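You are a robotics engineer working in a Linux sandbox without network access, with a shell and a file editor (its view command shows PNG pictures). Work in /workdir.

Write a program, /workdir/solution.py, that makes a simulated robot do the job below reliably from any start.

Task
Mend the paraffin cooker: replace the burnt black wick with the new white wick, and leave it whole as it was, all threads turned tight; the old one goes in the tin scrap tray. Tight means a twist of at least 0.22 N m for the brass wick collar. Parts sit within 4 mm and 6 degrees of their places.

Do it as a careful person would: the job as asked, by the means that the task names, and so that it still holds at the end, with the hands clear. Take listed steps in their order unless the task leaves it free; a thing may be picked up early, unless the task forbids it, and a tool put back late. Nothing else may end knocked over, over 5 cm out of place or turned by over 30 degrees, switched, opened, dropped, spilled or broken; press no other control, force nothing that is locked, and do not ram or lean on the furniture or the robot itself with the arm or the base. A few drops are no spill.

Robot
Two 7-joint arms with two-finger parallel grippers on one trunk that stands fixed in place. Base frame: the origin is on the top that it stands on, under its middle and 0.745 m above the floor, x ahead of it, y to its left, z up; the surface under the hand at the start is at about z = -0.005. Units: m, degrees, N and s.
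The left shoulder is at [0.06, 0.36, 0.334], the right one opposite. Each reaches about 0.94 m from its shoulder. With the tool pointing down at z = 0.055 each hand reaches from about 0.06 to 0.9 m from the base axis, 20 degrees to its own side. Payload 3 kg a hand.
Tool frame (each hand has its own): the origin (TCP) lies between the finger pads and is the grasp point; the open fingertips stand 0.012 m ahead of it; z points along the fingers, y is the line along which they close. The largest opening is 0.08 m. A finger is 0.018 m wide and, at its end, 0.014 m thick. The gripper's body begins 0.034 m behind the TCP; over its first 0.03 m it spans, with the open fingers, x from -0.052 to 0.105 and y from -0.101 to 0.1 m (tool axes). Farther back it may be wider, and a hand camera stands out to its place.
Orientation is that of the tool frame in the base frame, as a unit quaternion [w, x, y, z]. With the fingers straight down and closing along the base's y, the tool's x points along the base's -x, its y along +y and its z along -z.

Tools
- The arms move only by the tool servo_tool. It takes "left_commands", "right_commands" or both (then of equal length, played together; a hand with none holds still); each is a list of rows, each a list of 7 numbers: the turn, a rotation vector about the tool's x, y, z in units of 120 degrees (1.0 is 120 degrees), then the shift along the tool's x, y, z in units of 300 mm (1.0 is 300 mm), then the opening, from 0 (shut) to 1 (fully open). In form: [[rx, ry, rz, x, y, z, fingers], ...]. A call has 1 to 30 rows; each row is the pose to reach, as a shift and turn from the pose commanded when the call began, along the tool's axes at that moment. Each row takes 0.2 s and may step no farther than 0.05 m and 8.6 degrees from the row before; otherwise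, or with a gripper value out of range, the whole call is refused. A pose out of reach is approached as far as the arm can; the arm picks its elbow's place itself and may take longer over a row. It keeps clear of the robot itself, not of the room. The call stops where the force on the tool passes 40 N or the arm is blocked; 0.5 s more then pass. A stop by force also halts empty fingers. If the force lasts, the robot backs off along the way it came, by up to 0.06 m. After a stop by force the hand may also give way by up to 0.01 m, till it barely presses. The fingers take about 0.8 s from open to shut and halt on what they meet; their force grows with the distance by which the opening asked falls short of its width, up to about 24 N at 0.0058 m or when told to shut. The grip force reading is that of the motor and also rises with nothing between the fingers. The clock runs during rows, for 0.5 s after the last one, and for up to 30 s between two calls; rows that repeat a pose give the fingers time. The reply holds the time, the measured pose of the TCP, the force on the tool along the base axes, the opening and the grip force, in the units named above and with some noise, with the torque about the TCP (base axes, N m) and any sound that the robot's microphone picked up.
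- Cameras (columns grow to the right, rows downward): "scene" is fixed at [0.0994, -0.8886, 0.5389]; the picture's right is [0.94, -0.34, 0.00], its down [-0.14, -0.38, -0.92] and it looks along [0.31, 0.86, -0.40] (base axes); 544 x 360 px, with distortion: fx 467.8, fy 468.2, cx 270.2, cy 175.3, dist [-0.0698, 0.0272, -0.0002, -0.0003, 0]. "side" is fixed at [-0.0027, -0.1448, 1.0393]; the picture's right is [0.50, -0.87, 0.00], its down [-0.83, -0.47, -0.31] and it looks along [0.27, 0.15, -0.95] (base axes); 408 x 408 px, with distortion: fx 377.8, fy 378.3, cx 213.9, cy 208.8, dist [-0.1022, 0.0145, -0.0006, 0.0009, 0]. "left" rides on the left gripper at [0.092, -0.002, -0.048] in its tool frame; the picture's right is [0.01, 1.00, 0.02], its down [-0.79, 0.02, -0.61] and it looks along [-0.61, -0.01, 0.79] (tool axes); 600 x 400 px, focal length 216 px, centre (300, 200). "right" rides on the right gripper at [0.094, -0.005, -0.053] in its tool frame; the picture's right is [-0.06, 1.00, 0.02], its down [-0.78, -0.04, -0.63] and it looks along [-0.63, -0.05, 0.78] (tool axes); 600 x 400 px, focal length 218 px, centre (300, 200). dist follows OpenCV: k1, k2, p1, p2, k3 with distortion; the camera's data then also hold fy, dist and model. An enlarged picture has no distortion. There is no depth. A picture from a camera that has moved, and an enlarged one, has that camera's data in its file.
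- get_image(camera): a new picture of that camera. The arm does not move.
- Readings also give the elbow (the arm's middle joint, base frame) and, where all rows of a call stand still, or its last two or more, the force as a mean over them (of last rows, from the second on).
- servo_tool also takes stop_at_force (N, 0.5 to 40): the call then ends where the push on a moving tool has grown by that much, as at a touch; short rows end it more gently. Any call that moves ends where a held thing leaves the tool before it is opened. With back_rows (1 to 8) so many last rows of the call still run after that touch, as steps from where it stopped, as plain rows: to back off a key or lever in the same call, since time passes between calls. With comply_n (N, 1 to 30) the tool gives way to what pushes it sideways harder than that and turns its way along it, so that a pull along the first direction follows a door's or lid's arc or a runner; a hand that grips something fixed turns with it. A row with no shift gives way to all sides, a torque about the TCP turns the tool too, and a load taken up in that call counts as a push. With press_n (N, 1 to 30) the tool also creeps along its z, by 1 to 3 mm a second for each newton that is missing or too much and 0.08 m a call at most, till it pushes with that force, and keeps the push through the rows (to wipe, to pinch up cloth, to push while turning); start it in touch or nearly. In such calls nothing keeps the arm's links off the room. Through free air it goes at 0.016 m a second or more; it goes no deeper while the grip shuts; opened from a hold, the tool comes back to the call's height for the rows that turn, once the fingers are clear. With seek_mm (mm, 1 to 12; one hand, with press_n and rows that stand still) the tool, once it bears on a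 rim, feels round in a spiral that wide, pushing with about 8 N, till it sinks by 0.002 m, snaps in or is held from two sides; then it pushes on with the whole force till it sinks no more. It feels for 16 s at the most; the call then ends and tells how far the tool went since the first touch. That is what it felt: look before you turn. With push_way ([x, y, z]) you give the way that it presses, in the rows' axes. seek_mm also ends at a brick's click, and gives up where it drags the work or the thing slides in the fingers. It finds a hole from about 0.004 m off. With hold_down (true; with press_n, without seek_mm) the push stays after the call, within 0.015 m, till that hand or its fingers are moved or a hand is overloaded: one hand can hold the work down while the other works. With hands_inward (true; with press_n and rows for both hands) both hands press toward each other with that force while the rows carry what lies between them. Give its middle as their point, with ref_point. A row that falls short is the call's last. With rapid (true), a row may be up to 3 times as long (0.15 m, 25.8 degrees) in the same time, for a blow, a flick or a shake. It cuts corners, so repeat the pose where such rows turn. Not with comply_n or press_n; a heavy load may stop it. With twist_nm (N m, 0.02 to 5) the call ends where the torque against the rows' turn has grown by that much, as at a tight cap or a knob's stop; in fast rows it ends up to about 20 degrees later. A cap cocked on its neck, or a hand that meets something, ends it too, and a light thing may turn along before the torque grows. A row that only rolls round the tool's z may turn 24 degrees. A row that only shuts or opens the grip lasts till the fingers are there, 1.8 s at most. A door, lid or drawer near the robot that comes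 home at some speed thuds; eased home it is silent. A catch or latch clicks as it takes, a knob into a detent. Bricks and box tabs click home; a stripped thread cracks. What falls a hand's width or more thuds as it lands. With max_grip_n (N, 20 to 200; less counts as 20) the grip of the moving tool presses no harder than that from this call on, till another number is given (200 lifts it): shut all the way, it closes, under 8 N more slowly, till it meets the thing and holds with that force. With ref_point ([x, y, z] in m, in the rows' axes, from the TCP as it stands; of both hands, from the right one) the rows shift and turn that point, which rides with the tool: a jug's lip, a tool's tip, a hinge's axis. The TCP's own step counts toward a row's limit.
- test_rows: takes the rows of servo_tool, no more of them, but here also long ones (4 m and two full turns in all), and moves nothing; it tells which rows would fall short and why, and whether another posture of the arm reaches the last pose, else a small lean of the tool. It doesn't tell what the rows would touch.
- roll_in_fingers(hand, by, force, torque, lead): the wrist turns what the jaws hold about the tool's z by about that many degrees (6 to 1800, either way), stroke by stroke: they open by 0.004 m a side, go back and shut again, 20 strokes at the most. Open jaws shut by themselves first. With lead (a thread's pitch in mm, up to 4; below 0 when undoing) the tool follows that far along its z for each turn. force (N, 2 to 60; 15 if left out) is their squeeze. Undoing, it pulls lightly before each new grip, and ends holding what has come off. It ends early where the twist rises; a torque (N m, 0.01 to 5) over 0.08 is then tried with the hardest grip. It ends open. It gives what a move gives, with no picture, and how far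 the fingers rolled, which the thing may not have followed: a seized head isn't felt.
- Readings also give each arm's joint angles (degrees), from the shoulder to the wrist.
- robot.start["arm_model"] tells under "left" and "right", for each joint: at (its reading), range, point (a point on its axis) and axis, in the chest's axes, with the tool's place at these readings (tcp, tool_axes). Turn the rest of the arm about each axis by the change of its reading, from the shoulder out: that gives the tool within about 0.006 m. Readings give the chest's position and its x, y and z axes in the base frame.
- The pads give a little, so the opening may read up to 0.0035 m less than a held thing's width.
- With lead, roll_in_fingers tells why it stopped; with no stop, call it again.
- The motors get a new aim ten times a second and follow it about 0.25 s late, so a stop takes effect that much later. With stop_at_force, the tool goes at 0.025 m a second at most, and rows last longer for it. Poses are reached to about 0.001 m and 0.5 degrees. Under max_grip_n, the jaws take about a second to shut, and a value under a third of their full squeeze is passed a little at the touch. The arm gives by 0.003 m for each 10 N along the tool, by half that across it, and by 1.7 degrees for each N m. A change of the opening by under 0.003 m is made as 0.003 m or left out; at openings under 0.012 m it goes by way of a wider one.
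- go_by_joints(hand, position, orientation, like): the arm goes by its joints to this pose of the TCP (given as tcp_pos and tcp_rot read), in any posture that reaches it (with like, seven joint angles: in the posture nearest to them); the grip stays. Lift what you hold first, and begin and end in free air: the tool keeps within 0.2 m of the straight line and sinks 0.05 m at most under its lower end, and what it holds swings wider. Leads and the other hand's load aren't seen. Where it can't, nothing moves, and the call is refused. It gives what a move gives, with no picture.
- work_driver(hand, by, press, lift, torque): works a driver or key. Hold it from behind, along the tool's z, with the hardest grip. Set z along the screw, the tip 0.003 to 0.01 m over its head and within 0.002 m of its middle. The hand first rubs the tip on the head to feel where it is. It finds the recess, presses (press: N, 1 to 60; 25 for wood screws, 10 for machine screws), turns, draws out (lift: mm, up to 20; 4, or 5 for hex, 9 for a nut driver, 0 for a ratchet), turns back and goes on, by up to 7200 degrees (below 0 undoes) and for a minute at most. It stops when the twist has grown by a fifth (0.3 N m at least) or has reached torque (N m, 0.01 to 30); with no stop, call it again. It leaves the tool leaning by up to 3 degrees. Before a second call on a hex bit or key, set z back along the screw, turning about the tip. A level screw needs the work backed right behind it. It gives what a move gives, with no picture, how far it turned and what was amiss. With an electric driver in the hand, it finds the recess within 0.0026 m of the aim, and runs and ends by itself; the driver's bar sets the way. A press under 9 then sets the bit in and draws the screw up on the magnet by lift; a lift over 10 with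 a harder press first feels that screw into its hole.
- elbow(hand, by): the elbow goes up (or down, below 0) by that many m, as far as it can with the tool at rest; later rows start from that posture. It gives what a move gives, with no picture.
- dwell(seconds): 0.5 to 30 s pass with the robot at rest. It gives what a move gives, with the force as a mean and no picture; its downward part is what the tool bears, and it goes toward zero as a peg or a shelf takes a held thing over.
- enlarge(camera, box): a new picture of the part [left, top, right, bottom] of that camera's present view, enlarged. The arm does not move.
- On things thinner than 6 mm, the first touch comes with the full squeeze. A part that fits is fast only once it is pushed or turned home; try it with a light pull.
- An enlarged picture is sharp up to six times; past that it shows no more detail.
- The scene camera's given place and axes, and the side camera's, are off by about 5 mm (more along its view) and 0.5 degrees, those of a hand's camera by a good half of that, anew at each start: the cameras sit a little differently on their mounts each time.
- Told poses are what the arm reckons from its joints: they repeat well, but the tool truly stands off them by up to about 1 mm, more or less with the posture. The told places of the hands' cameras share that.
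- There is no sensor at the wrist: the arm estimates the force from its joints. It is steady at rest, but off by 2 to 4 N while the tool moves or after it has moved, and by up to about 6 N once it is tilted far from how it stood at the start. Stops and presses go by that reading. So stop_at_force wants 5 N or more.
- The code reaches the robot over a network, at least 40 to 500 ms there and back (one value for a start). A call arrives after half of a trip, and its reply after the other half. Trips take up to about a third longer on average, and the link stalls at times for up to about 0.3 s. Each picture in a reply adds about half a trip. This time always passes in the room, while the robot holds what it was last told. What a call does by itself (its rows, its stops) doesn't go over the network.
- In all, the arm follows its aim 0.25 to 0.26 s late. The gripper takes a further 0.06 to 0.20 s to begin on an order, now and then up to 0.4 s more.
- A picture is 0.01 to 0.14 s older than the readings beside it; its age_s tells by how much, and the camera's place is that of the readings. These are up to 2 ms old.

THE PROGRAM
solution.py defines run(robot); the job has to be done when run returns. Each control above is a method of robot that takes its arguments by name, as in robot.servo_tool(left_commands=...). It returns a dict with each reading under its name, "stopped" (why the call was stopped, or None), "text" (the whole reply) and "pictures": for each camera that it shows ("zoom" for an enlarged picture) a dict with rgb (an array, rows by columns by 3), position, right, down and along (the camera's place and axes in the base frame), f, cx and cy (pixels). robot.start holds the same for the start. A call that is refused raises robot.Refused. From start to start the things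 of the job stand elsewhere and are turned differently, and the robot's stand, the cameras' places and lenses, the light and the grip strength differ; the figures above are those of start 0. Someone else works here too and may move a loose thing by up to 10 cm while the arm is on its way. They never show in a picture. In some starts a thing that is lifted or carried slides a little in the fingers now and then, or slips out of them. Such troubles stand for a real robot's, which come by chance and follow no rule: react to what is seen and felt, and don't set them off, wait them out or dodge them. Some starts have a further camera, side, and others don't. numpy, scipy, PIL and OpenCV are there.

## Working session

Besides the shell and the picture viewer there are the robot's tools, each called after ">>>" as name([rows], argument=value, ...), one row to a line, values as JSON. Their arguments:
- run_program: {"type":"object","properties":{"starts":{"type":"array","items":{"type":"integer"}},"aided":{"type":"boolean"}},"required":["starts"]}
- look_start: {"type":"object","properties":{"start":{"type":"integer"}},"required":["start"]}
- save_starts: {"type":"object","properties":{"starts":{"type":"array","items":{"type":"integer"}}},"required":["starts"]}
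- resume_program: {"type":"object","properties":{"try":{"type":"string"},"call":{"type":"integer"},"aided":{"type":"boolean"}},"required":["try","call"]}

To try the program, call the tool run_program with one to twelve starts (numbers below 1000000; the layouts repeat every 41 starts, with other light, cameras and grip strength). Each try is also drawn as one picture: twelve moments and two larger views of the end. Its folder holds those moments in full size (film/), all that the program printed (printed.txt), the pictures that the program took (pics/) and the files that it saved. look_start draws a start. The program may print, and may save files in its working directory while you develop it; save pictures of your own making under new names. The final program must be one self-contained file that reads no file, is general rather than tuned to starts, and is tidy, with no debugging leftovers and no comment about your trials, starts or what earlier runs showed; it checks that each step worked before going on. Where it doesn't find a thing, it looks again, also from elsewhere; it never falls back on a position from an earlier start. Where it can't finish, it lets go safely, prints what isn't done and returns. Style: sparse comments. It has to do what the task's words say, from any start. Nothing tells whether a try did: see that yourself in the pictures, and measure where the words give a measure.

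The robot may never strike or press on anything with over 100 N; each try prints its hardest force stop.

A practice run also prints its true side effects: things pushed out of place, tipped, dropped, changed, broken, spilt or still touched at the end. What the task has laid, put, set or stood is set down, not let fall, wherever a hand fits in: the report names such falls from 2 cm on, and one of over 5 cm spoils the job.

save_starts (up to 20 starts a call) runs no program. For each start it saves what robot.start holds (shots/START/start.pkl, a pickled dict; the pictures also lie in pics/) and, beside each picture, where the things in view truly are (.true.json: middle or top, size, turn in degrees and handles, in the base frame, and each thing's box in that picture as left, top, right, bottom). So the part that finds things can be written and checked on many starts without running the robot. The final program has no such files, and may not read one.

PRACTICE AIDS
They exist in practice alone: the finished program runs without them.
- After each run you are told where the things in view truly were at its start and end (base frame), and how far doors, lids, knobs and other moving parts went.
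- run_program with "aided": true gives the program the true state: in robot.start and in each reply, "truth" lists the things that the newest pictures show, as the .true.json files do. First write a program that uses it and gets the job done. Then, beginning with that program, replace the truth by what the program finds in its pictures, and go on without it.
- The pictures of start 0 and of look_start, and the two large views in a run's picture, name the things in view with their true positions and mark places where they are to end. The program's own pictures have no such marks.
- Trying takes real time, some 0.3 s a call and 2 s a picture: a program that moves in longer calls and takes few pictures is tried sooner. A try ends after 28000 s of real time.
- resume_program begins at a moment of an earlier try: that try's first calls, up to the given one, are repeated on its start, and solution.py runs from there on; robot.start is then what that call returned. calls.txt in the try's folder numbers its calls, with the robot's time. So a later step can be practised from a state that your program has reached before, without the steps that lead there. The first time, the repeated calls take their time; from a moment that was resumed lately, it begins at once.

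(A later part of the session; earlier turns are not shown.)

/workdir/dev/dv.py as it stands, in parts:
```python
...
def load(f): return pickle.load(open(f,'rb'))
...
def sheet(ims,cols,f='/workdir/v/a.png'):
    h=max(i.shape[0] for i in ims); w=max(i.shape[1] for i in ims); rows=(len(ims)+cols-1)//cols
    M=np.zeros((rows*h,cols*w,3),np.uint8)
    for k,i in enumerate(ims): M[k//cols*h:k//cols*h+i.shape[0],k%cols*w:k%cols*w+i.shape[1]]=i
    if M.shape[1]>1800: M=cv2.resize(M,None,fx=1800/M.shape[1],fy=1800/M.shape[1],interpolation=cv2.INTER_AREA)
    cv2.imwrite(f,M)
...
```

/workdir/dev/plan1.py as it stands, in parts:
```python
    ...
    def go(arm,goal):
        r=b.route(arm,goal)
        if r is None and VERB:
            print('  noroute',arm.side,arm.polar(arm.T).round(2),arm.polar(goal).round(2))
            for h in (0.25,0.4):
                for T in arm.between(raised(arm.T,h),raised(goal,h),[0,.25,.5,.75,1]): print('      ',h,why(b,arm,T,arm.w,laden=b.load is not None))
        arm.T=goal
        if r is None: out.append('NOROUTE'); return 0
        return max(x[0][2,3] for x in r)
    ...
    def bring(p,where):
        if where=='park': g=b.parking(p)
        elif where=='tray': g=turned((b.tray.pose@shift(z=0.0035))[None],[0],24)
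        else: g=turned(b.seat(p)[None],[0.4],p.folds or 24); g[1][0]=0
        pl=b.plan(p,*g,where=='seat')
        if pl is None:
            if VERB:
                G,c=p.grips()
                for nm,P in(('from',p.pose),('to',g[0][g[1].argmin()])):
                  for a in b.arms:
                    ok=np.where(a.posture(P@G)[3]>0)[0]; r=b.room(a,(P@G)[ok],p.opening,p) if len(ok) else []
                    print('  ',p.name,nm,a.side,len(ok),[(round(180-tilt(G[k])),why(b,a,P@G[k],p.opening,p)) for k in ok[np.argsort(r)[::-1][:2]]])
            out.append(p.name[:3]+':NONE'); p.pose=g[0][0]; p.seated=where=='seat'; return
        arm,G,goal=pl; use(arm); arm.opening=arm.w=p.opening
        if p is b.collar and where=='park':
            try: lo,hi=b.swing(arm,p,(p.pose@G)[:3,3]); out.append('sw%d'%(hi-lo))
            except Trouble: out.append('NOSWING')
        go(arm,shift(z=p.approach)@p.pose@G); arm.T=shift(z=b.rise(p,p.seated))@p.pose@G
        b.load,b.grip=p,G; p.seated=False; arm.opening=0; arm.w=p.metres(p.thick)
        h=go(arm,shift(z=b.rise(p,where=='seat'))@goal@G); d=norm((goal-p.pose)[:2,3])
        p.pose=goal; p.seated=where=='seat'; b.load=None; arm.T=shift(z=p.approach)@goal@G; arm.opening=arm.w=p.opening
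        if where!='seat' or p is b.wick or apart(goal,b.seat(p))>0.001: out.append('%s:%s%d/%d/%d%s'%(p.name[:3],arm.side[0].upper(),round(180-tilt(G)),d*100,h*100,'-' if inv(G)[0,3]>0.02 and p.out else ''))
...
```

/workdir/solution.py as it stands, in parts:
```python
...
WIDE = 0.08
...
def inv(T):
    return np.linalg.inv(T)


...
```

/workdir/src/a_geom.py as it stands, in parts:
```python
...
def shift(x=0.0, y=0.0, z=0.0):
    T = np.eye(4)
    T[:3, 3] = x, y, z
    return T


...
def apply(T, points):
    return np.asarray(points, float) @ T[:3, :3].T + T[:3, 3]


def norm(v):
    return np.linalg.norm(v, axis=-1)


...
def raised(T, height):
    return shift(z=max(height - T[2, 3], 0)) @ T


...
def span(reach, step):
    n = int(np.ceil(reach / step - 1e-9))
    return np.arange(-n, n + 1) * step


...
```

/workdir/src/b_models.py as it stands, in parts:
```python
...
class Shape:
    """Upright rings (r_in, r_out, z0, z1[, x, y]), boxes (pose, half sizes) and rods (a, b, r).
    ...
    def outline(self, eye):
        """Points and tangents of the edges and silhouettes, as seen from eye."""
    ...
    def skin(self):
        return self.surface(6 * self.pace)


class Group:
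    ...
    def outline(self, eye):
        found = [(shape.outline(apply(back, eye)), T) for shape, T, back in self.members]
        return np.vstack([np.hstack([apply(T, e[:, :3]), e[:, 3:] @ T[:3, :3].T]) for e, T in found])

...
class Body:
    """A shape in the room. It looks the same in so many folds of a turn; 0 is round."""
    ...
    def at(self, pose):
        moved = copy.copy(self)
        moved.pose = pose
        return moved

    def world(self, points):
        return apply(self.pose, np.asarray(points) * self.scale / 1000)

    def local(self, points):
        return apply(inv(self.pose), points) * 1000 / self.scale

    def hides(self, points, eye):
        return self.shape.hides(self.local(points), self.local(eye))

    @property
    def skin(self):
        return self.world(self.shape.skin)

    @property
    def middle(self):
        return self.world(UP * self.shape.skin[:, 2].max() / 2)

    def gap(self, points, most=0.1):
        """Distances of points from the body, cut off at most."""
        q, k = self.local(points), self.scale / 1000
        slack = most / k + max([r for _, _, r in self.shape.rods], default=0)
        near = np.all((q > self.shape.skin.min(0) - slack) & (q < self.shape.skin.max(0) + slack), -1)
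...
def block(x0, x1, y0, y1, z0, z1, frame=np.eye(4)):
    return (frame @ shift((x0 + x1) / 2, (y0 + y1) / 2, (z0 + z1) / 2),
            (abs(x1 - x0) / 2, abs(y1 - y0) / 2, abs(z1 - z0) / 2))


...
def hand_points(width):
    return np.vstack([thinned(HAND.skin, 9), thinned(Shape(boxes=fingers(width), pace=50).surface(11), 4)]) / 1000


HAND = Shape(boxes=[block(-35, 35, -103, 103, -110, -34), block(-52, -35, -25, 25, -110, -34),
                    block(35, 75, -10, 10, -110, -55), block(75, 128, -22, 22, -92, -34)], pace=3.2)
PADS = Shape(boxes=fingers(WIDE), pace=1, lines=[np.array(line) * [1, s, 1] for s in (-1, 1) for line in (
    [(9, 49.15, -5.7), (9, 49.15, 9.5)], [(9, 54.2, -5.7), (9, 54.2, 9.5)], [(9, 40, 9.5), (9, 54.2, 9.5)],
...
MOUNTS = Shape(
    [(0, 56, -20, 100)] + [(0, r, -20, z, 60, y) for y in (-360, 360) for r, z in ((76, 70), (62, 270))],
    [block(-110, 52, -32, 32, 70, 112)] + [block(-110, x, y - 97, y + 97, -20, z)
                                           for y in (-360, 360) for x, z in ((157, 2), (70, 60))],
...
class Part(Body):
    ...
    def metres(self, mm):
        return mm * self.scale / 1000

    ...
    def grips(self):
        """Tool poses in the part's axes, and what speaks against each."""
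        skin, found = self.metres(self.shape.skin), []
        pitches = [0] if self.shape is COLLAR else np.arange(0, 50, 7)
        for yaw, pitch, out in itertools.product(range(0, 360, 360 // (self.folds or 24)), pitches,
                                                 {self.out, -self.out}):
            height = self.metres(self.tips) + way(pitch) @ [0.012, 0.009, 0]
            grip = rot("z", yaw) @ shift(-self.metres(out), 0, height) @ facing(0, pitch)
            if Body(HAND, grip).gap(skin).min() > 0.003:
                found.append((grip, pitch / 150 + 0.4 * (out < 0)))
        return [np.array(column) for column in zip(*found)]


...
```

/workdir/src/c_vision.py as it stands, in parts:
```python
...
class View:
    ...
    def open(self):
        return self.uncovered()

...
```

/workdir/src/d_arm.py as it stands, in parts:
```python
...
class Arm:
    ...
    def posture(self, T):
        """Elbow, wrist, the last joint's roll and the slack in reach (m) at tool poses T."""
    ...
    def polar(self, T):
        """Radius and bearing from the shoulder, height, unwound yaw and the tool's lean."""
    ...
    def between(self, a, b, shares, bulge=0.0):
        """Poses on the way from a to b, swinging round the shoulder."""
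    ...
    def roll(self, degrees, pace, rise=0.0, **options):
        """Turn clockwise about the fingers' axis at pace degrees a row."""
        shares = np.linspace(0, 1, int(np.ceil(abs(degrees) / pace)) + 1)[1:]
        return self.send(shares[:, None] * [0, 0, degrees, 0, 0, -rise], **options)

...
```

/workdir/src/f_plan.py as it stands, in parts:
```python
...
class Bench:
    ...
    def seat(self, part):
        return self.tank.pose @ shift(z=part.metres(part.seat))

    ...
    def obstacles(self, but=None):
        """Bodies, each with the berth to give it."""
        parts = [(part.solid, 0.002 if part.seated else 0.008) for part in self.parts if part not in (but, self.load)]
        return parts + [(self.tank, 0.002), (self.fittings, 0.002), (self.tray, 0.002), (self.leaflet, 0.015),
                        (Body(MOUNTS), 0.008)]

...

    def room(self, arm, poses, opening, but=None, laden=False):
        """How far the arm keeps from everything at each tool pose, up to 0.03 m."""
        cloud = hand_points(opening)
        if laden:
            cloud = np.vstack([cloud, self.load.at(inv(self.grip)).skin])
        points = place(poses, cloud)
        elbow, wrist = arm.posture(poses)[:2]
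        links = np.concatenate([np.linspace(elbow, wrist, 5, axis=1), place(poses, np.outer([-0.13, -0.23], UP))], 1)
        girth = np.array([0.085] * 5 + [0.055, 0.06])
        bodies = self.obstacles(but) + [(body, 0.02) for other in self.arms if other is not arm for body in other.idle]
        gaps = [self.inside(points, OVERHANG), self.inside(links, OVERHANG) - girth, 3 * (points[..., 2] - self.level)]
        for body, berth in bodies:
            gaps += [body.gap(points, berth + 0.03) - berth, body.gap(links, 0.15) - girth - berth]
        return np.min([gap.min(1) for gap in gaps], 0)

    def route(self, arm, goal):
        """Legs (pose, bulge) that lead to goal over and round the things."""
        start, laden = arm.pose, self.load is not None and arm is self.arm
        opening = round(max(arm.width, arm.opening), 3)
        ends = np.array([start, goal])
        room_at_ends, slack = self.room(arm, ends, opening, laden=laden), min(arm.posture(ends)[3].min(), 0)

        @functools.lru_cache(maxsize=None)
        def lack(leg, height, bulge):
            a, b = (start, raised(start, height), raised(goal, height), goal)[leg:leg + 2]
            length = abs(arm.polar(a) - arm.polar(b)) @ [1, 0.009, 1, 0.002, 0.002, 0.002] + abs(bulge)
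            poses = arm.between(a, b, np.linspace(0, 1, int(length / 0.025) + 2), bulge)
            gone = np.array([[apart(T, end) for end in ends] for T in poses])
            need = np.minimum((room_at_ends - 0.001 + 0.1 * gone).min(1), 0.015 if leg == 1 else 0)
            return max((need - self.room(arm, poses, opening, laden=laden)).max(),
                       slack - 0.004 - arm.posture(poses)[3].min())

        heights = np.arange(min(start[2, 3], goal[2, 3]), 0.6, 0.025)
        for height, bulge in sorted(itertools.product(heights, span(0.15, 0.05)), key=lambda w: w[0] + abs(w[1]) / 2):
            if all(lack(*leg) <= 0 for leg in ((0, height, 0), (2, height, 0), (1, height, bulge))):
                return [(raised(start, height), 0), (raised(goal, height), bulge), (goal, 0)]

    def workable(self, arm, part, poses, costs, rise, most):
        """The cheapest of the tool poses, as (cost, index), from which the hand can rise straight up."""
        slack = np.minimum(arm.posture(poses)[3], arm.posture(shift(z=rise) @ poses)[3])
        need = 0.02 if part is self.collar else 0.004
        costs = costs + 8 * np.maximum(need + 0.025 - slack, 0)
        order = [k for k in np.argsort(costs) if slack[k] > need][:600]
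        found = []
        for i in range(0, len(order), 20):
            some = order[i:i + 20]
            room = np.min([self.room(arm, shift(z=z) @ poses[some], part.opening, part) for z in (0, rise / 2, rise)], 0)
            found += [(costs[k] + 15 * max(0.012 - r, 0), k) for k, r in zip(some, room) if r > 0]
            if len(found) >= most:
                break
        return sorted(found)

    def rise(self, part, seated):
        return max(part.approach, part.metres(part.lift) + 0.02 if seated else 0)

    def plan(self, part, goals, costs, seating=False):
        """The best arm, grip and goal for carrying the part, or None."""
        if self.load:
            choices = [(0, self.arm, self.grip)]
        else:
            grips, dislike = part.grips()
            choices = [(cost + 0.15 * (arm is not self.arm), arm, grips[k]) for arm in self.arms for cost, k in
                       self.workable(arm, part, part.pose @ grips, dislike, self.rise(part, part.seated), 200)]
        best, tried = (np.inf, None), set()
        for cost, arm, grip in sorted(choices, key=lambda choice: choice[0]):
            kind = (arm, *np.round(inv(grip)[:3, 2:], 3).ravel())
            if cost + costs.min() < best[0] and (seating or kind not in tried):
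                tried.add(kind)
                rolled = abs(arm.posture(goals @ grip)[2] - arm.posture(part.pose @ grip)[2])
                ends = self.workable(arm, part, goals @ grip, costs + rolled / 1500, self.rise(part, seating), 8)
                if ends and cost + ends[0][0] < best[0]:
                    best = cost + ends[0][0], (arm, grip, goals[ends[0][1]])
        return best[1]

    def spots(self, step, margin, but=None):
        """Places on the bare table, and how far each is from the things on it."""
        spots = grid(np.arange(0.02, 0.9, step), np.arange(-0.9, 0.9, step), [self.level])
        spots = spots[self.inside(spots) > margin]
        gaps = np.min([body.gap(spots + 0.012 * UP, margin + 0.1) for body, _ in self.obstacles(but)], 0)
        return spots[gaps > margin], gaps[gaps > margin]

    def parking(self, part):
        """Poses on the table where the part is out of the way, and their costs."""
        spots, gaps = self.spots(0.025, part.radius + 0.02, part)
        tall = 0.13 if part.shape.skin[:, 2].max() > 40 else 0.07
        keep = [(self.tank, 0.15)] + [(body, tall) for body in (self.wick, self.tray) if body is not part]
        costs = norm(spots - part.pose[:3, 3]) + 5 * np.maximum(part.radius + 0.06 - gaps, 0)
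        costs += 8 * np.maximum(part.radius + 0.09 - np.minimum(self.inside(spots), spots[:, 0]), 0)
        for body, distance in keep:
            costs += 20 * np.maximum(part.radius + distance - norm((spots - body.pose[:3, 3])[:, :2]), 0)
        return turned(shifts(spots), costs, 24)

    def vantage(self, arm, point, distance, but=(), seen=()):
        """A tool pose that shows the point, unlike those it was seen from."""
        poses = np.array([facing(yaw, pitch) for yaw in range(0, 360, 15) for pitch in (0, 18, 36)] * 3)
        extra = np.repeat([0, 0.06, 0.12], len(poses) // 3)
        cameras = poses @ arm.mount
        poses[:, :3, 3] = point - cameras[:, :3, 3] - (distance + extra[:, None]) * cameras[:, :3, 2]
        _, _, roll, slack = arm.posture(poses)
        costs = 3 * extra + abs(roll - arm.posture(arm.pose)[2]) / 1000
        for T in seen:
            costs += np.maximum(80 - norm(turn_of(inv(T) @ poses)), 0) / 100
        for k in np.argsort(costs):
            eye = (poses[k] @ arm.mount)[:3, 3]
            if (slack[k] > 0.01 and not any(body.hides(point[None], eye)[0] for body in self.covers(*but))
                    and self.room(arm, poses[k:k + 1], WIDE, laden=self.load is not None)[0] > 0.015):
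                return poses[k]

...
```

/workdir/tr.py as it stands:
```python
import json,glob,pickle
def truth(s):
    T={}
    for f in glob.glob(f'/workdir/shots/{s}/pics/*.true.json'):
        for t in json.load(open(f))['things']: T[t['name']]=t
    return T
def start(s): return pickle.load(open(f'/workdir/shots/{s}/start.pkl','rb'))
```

```bash
cd /workdir && python3 - <<'E'
p='src/f_plan.py'; s=open(p).read()
a=s.index('        ends = np.array([start, goal])'); b=s.index('    def workable(')
s=s[:a]+'''        ends = np.array([start, goal])
        at_ends, slack = self.room(arm, ends, opening, laden=laden) - 0.001, min(arm.posture(ends)[3].min(), 0)

        @functools.lru_cache(maxsize=None)
        def margin(leg, height, bulge):
            """The least room on a leg, leaving out what can't be helped near the ends."""
            a, b = (start, raised(start, height), raised(goal, height), goal)[leg:leg + 2]
            length = abs(arm.polar(a) - arm.polar(b)) @ [1, 0.009, 1, 0.002, 0.002, 0.002] + abs(bulge)
            poses = arm.between(a, b, np.linspace(0, 1, int(length / 0.025) + 2), bulge)
            if arm.posture(poses)[3].min() < slack - 0.004:
                return -1
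            room = self.room(arm, poses, opening, laden=laden)
            gone = norm(poses[:, None, :2, 3] - ends[:, :2, 3])
            return room[room < (at_ends + 0.1 * gone).min(1)].min(initial=1)

        ways = itertools.product(np.arange(ends[:, 2, 3].min(), 0.6, 0.025), span(0.15, 0.05), (0.015, 0.007, 0))
        for height, bulge, need in sorted(ways, key=lambda w: w[0] + abs(w[1]) / 2 - 20 * w[2]):
            if min(margin(0, height, 0), margin(2, height, 0)) >= 0 and margin(1, height, bulge) >= need:
                return [(raised(start, height), 0), (raised(goal, height), bulge), (goal, 0)]

'''+s[b:]
s=s.replace("cost + 0.15 * (arm is not self.arm)","cost + 0.05 * (arm is not self.arm)")
s=s.replace('''        for body, distance in keep:
''','''        if part is not self.collar:
            costs += 0.2 * np.all([norm((spots - arm.shoulder)[:, :2]) < 0.76 for arm in self.arms], 0)
        for body, distance in keep:
''')
open(p,'w').write(s)
p='src/b_models.py'; s=open(p).read()
s=s.replace("pitch / 150 + 0.4","(pitch / 75) ** 2 + 0.4")
open(p,'w').write(s)
E
cd dev; export OMP_NUM_THREADS=1 OPENBLAS_NUM_THREADS=1; (timeout 560 python3 plan1.py "[11,0,7,19,24,22]" a 1 >/tmp/a.txt & timeout 560 python3 plan1.py "[23,36,26,12,16,21]" b 1 > /tmp/b.txt; wait); cat /tmp/a.txt /tmp/b.txt | grep -v "0.4 " | cut -c1-230 | head -70; python3 -c "
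import cv2,numpy as np
cv2.imwrite('/workdir/v/a.png',np.vstack([cv2.imread('/workdir/v/a.png'),cv2.imread('/workdir/v/b.png')]))"
```

```text
  noroute left [   0.53  -75.83   -0.11 -109.     -0.      0.  ] [   0.73  -75.39   -0.23 -105.     -0.      0.  ]
       0.25 HANDL0 45 PADSL0 45 armL0 45
       0.25 arm[ -35 -103 -110] 42 HANDL0 45 PADSL0 45
       0.25 arm[ -35 -103 -110] 4 armL5 33 HANDL0 45
       0.25 arm[ -35 -103  -91] -23 MOUNTS[ -35 -103  -34] 16 armL4 20
       0.25 arm[ -35 -103  -91] -28 MOUNTS[ -35 -103  -34] 12 armL4 13
   collar from left 20 [(0, 'TANK[  9 -48  12] 4 WICK[ 0 34 12] 8 FITTINGS[ -9 -34  12] 34'), (0, 'TANK[  9 -48  12] 4 WICK[  0 -34  12] 8 FITTINGS[-52 -25 -34] 38')]
   collar from right 0 []
   collar to left 0 []
   collar to right 20 [(0, 'slack 23 TRAY[-18 -84 -34] 23 MOUNTS[128  22 -34] 30'), (0, 'slack 8 CASING[-35  84 -34] 22 TRAY[-35 -84 -34] 23')]
   new wick from left 92 [(49, 'TRAY[-52  -8 -53] -2 MOUNTS[110  -7 -34] 1 WICK[-52 -25 -91] 2'), (49, 'TANK[ -35 -103  -72] -3 TRAY[-35  66 -34] -2 MOUNTS[ 35 -84 -34] 1')]
   new wick from right 127 [(49, 'TRAY[-52 -25 -53] -2 MOUNTS[110   7 -34] 1 WICK[-52 -25 -91] 3'), (49, 'TRAY[-52  -8 -53] -2 MOUNTS[110  -7 -34] 1 WICK[-52 -25 -91] 2')]
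   new wick to left 151 [(14, 'TANK[  0 -27   2] 9 FITTINGS[ -9 -41  12] 14 HANDL0 45'), (14, 'TANK[ 0 27  2] 9 slack 9 FITTINGS[-9 41 12] 14')]
   new wick to right 61 [(7, 'slack 7 TANK[  0 -27   2] 9 FITTINGS[  0 -41  12] 14'), (21, 'TANK[-9 27 12] 9 slack 12 FITTINGS[ 9 34 12] 34')]
   collar from left 0 []
   collar from right 20 [(0, 'slack 18 HANDL0 45 PADSL0 45'), (0, 'slack 18 HANDL0 45 PADSL0 45')]
   collar to left 20 [(0, 'TANK[  9 -48  12] 4 WICK[ 0 34 12] 8 FITTINGS[ -9 -34  12] 34'), (0, 'TANK[  9 -48  12] 4 WICK[  0 -34  12] 8 FITTINGS[-52 -25 -34] 38')]
   collar to right 0 []
  noroute left [  0.73 -75.39  -0.23 -45.    -0.     7.  ] [  0.53 -75.83  -0.11 -49.    -0.     7.  ]
       0.25 arm[  35 -103  -72] -1 slack 19 armL4 24
       0.25 arm[  35 -103  -72] -26 MOUNTS[  35 -103  -34] 15 armL4 25
       0.25 arm[  35 -103  -91] -19 MOUNTS[  18 -103  -34] 21 armL4 37
       0.25 arm[   0 -103 -110] 3 MOUNTS[ -18 -103  -34] 40 HANDL0 45
       0.25 arm[ -35 -103 -110] 25 HANDL0 45 PADSL0 45
11 pot:R28/39/32 fla:R28/45/19 cas:L7/42/22 NOROUTE out:L0/20/0 inn:L7/52/22 col:NONE bur:L14/21/13 new:NONE col:NONE NOROUTE 22s
0 pot:R0/40/29 fla:R7/18/19 cas:L7/43/21 out:L0/20/21 inn:L0/17/17 sw260 col:L0/37/22 bur:R7/28/12 new:R14/16/12 15s
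7 pot:L0/52/31 fla:L7/20/27 cas:R14/35/20- out:R28/36/22 inn:L7/17/17 sw260 col:L0/40/24 bur:L14/32/12 new:L14/22/12 27s
19 pot:L0/26/35 fla:L7/17/18 cas:L7/52/20 out:L7/31/20 inn:L0/16/16 sw260 col:L0/44/11 bur:R28/40/12 new:L14/25/12 20s
24 pot:L0/25/29 fla:L7/18/18 cas:L7/53/20 out:R28/39/22 inn:L0/17/17 sw260 col:L0/67/14 bur:L21/41/12 new:L21/30/12 19s
  noroute left [  0.54 -70.56  -0.14 -70.     0.    14.  ] [   0.79  -74.56   -0.28 -225.      0.     14.  ]
       0.25 HANDL0 45 PADSL0 45 armL0 45
       0.25 arm[ -35 -103 -110] 37 HANDL0 45 PADSL0 45
       0.25 armL4 18 arm[ -52  -25 -110] 33 HANDL0 45
       0.25 armL4 5 arm[ -52   25 -110] 22 HANDL0 45
       0.25 armL4 3 arm[ -35  103 -110] 13 slack 33
  noroute left [   0.79  -74.56   -0.28 -225.      0.     14.  ] [  0.49 -70.62  -0.16 -70.     0.    14.  ]
       0.25 armL4 3 arm[ -35  103 -110] 13 slack 33
       0.25 armL4 8 arm[ -52   25 -110] 19 HANDL0 45
       0.25 armL6 19 arm[ -52   -8 -110] 39 HANDL0 45
       0.25 HANDL0 45 PADSL0 45 armL0 45
       0.25 HANDL0 45 PADSL0 45 armL0 45
  noroute left [  0.49 -70.62  -0.16 -70.     0.    14.  ] [   0.79  -74.56   -0.28 -225.      0.     14.  ]
       0.25 HANDL0 45 PADSL0 45 armL0 45
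       0.25 HANDL0 45 PADSL0 45 armL0 45
       0.25 armL6 19 arm[ -52   -8 -110] 39 HANDL0 45
       0.25 armL4 8 arm[ -52   25 -110] 19 HANDL0 45
       0.25 armL4 3 arm[ -35  103 -110] 13 slack 33
  noroute left [   0.79  -74.56   -0.28 -225.      0.     14.  ] [  0.54 -70.56  -0.14 -70.     0.    14.  ]
       0.25 armL4 3 arm[ -35  103 -110] 13 slack 33
       0.25 armL4 5 arm[ -52   25 -110] 22 HANDL0 45
       0.25 armL4 18 arm[ -52  -25 -110] 33 HANDL0 45
       0.25 arm[ -35 -103 -110] 37 HANDL0 45 PADSL0 45
       0.25 HANDL0 45 PADSL0 45 armL0 45
22 pot:L0/53/30 NOROUTE fla:L14/25/0 NOROUTE cas:L14/56/21 out:R21/38/21 inn:R21/17/17 sw260 col:L0/44/32 bur:L7/32/12 new:L14/27/12 NOROUTE NOROUTE 25s
23 pot:R21/41/30 fla:L7/19/19 cas:L7/47/21 out:L0/27/21 inn:L7/33/17 sw260 col:L0/20/11 bur:L14/21/12 new:R14/17/12 17s
36 pot:L0/28/30 fla:L14/19/19 cas:L0/45/21 out:L7/49/21 inn:L14/17/17 sw260 col:L0/57/11 bur:R35/35/13 new:R14/35/12 18s
26 pot:L0/25/30 fla:L7/19/19 cas:L7/51/21 out:L0/20/21 inn:R28/37/22 sw260 col:L0/22/12 bur:L21/31/13 new:L14/19/13 19s
12 pot:L0/26/32 fla:L7/18/20 cas:L0/48/22 out:R14/45/23 inn:R14/18/18 sw260 col:L0/20/12 bur:L7/30/13 new:R14/31/16 16s
16 pot:L0/25/32 fla:L14/20/20 cas:L7/55/22 out:R21/45/23 inn:R21/17/18 sw260 col:L0/71/22 bur:R21/36/13 new:R21/32/13 21s
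21 pot:R0/27/29 fla:R0/24/18 cas:R0/54/20 out:R0/19/20 inn:R0/17/16 sw260 col:R0/37/12 bur:L28/41/12 new:L35/31/12 15s
```

View /workdir/v/a.png

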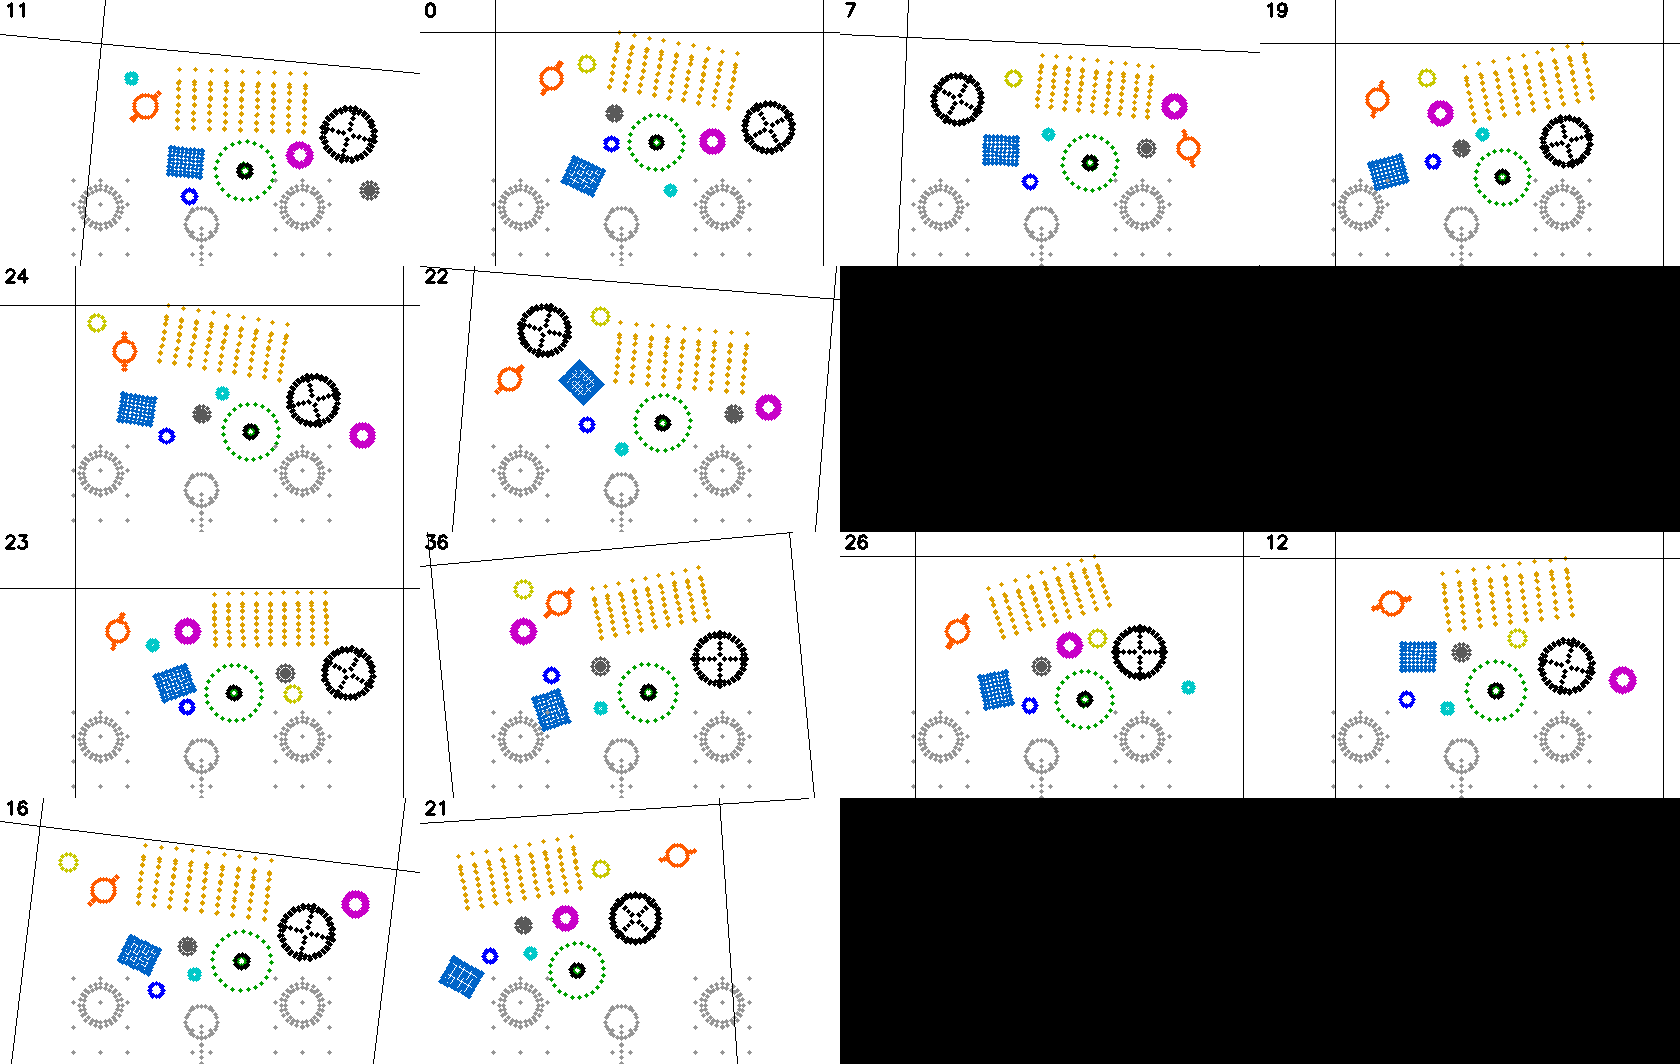

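```bash
cd /workdir/dev && cat > /tmp/h.py <<'E'
import sys; sys.path.insert(0,'/workdir/dev'); sys.path.insert(0,'/workdir')
from dv import *
from tr import *
ims=[]
for n in (7,3,0,6,5,1):
    rd=start(n); p=rd['pictures']['scene']
    R=np.array([p['right'],p['down'],p['along']]); K=np.array([[p['f'],0,p['cx']],[0,p.get('fy',p['f']),p['cy']],[0,0,1]])
    pr=lambda P:cv2.projectPoints((P-p['position'])@R.T,np.zeros(3),np.zeros(3),K,np.array(p['dist'],float))[0][:,0]
    T=shift(*rd['right_tcp_pos']); T[:3,:3]=Rotation.from_quat(np.roll(rd['right_tcp_rot'],-1)).as_matrix()
    b=Body(HAND,T); c=apply(T,[0.02,0,-0.06]); r=0.16
    if n in(5,1): b=Body(MOUNTS); c=np.array([0,0,0.06]); r=0.12
    e=b.world(b.shape.outline(b.local(np.array(p['position'])))[:,:3])
    u=pr(c[None])[0]; h=p['f']*r/((c-p['position'])@R[2]); k=270/h
    im=cv2.warpAffine((255*(p['rgb'][...,::-1]/255)**.6).astype('u1'),np.array([[k,0,270-k*(u[0]-.5)],[0,k,270-k*(u[1]-.5)]]),(540,540),flags=cv2.INTER_CUBIC)
    for q in (pr(e)-u)*k+270: cv2.circle(im,(int(q[0]),int(q[1])),1 if n not in(5,1) else 2,(0,0,255),-1)
    ims.append(im)
sheet(ims,3)
E
python3 /tmp/h.py
```

```text
(no output)
```

View /workdir/v/a.png

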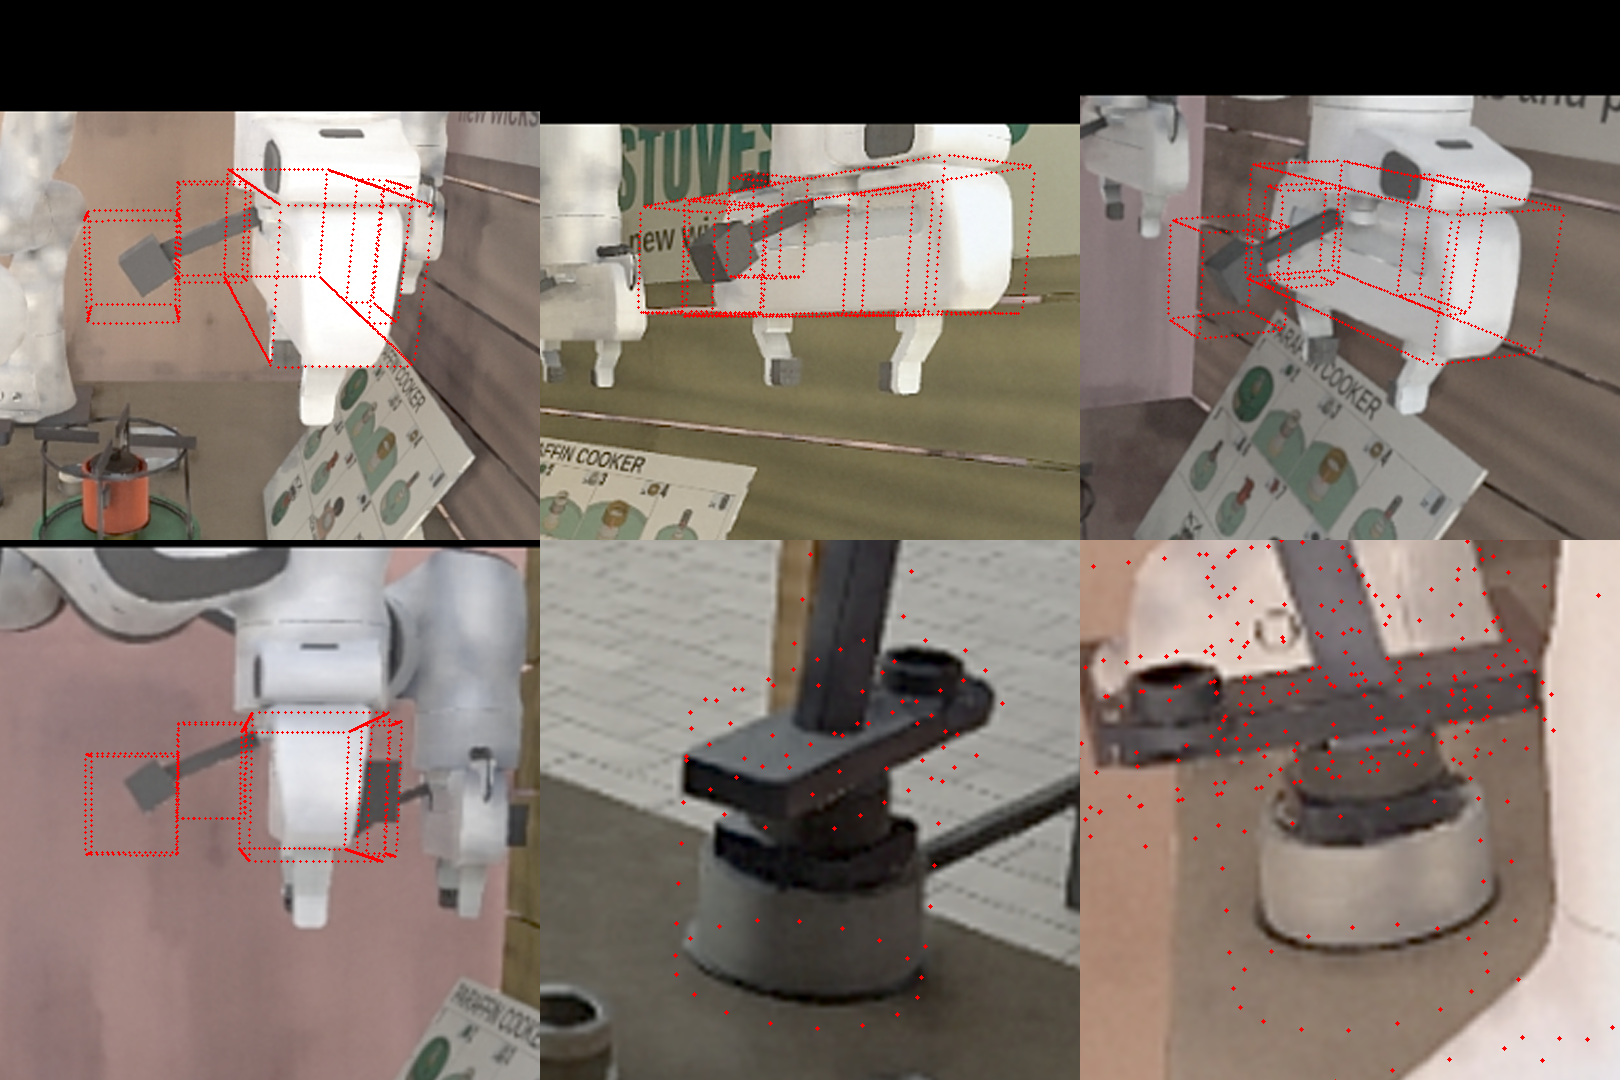

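```bash
cd /workdir && python3 - <<'E'
p='src/b_models.py'; s=open(p).read()
a=s.index('HAND = Shape('); b=s.index('PADS = Shape(')
s=s[:a]+'''HAND = Shape(boxes=[block(-33, 33, -103, 103, -110, -34), block(-52, -33, -25, 25, -90, -36),
                    block(33, 75, -8, 8, -100, -58), block(75, 113, -16, 16, -80, -37),
                    block(-36, 36, -92, -54, -152, -115)], pace=3.2)
'''+s[b:]
s=s.replace("np.arange(0, 50, 7)","np.arange(-14, 50, 7)").replace("(pitch / 75) ** 2 + 0.4","(pitch / 75) ** 2 + max(-pitch, 0) / 25 + 0.4")
s=s.replace("[(0, 56, -20, 100)]","[(0, 53, -20, 70)]").replace("block(-110, 52, -32, 32, 70, 112)","block(-110, 54, -28, 28, 70, 108)")
open(p,'w').write(s)
p='src/f_plan.py'; s=open(p).read()
s=s.replace('''    def room(self, arm, poses, opening, but=None, laden=False):
        """How far the arm keeps from everything at each tool pose, up to 0.03 m."""
        cloud = hand_points(opening)
        if laden:
            cloud = np.vstack([cloud, self.load.at(inv(self.grip)).skin])
''','''    def room(self, arm, poses, opening, but=None, grip=None):
        """How far the arm keeps from all but one part, up to 0.03 m; with a grip, it carries that part."""
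        cloud = hand_points(opening)
        if grip is not None:
            cloud = np.vstack([cloud, but.at(inv(grip)).skin])
''')
s=s.replace("for part in self.parts if part not in (but, self.load)]","for part in self.parts if part is not but]")
s=s.replace('''    def route(self, arm, goal):
        """Legs (pose, bulge) that lead to goal over and round the things."""
        start, laden = arm.pose, self.load is not None and arm is self.arm
        opening = round(max(arm.width, arm.opening), 3)
        ends = np.array([start, goal])
        at_ends, slack = self.room(arm, ends, opening, laden=laden) - 0.001,''','''    def route(self, arm, start, goal, part=None, grip=None):
        """Legs (pose, bulge) that lead from start to goal over and round the things."""
        ends, hand = np.array([start, goal]), (part.opening if part else WIDE, part, grip)
        at_ends, slack = self.room(arm, ends, *hand) - 0.001,''')
s=s.replace("room = self.room(arm, poses, opening, laden=laden)","room = self.room(arm, poses, *hand)")
s=s.replace("self.room(arm, poses[k:k + 1], WIDE, laden=self.load is not None)","self.room(arm, poses[k:k + 1], WIDE, self.load, self.grip)")
a=s.index('    def workable('); b=s.index('    def spots(')
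s=s[:a]+'''    def workable(self, arm, part, poses, costs, rise):
        """The tool poses from which the hand can rise straight up, as (cost, index), cheapest first."""
        slack = np.minimum(arm.posture(poses)[3], arm.posture(shift(z=rise + 0.04) @ poses)[3])
        need = 0.02 if part is self.collar else 0.004
        costs = costs + 8 * np.maximum(need + 0.025 - slack, 0)
        order, found = np.array([k for k in np.argsort(costs) if slack[k] > need]), []
        for i in range(0, len(order), 24):
            some, room = order[i:i + 24], 1
            for z in (0, rise / 2, rise, rise + 0.04):
                room = np.minimum(room, self.room(arm, shift(z=z) @ poses[some], part.opening, part))
                some, room = some[room > 0], room[room > 0]
            found = sorted(found + list(zip(costs[some] + 15 * np.maximum(0.015 - room, 0), some)))
            while found and found[0][0] <= costs[order[i + 24:]].min(initial=np.inf):
                yield found.pop(0)

    def plan(self, part, goals, costs, seating=False):
        """The best arm, grip and goal for carrying the part, or None."""
        if self.load:
            choices, lifted = [(0, self.arm, self.grip)], part.pose
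        else:
            grips, dislike = part.grips()
            lifted = shift(z=part.rise(part.seated)) @ part.pose
            choices = [(cost + 0.05 * (arm is not self.arm), arm, grips[k]) for arm in self.arms
                       for cost, k in self.workable(arm, part, part.pose @ grips, dislike, part.rise(part.seated))]
        best, plan, tried = np.inf, None, set()
        for cost, arm, grip in sorted(choices, key=lambda choice: choice[0]):
            kind = (arm, *np.round(inv(grip)[:3, 2:], 3).ravel())
            if cost + costs.min() >= best or (kind in tried and not seating):
                continue
            tried.add(kind)
            totals = cost + costs + abs(arm.posture(goals @ grip)[2] - arm.posture(lifted @ grip)[2]) / 1500
            some, totals = goals[totals < best - 0.02], totals[totals < best - 0.02]
            for total, k in itertools.islice(self.workable(arm, part, some @ grip, totals, part.rise(seating)), 0, 40, 8):
                if total < best and self.route(arm, lifted @ grip, shift(z=part.rise(seating)) @ some[k] @ grip, part, grip):
                    best, plan = total, (arm, grip, some[k])
                if total >= best:
                    break
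        return plan

'''+s[b:]
open(p,'w').write(s)
p='src/b_models.py'; s=open(p).read()
s=s.replace('''    @property
    def approach(self):
        """How far over its grip the fingertips are clear of it."""
        return self.metres(self.shape.skin[:, 2].max() - self.tips) + 0.025
''','''    def rise(self, from_seat=False):
        """The lift that takes the open fingers clear of it, and it clear of its seat."""
        return self.metres(max(self.shape.skin[:, 2].max() - self.tips, self.lift * from_seat)) + 0.022
''')
open(p,'w').write(s)
p='dev/plan1.py'; s=open(p).read()
s=s.replace("b.route(arm,goal)","b.route(arm,arm.T,goal,b.load,b.grip)").replace("p.approach","p.rise()").replace("b.rise(p,","p.rise(").replace("b.load=None;","b.load=b.grip=None;")
open(p,'w').write(s)
E
cd dev; export OMP_NUM_THREADS=1 OPENBLAS_NUM_THREADS=1; (timeout 570 python3 plan1.py "range(20)" a >/tmp/a.txt 2>&1 & timeout 570 python3 plan1.py "range(20,40)" b > /tmp/b.txt 2>&1; wait); cat /tmp/a.txt /tmp/b.txt | grep -E "NO|rror|^11|^14|line"; wc -l /tmp/a.txt /tmp/b.txt; cat /tmp/a.txt /tmp/b.txt | awk '{printf "%s ",$NF}'
```

```text
11 pot:R35/39/31 fla:R28/45/20 cas:L7/42/22 out:L28/38/22 inn:L0/17/17 sw260 col:L0/53/24 bur:L14/21/13 new:L28/21/13 60s
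14 pot:R0/28/33 fla:R14/41/21 cas:L0/48/23 out:L7/51/24 inn:L0/20/19 sw260 col:L0/20/13 bur:L14/33/14 new:L14/27/14 28s
  19 /tmp/a.txt
  19 /tmp/b.txt
  38 total
23s 30s 26s 32s 24s 25s 37s 21s 34s 31s 60s 28s 26s 28s 28s 33s 25s 25s 28s 24s 42s 24s 29s 32s 37s 31s 24s 27s 42s 27s 25s 27s 32s 26s 27s 28s 29s 32s 
```

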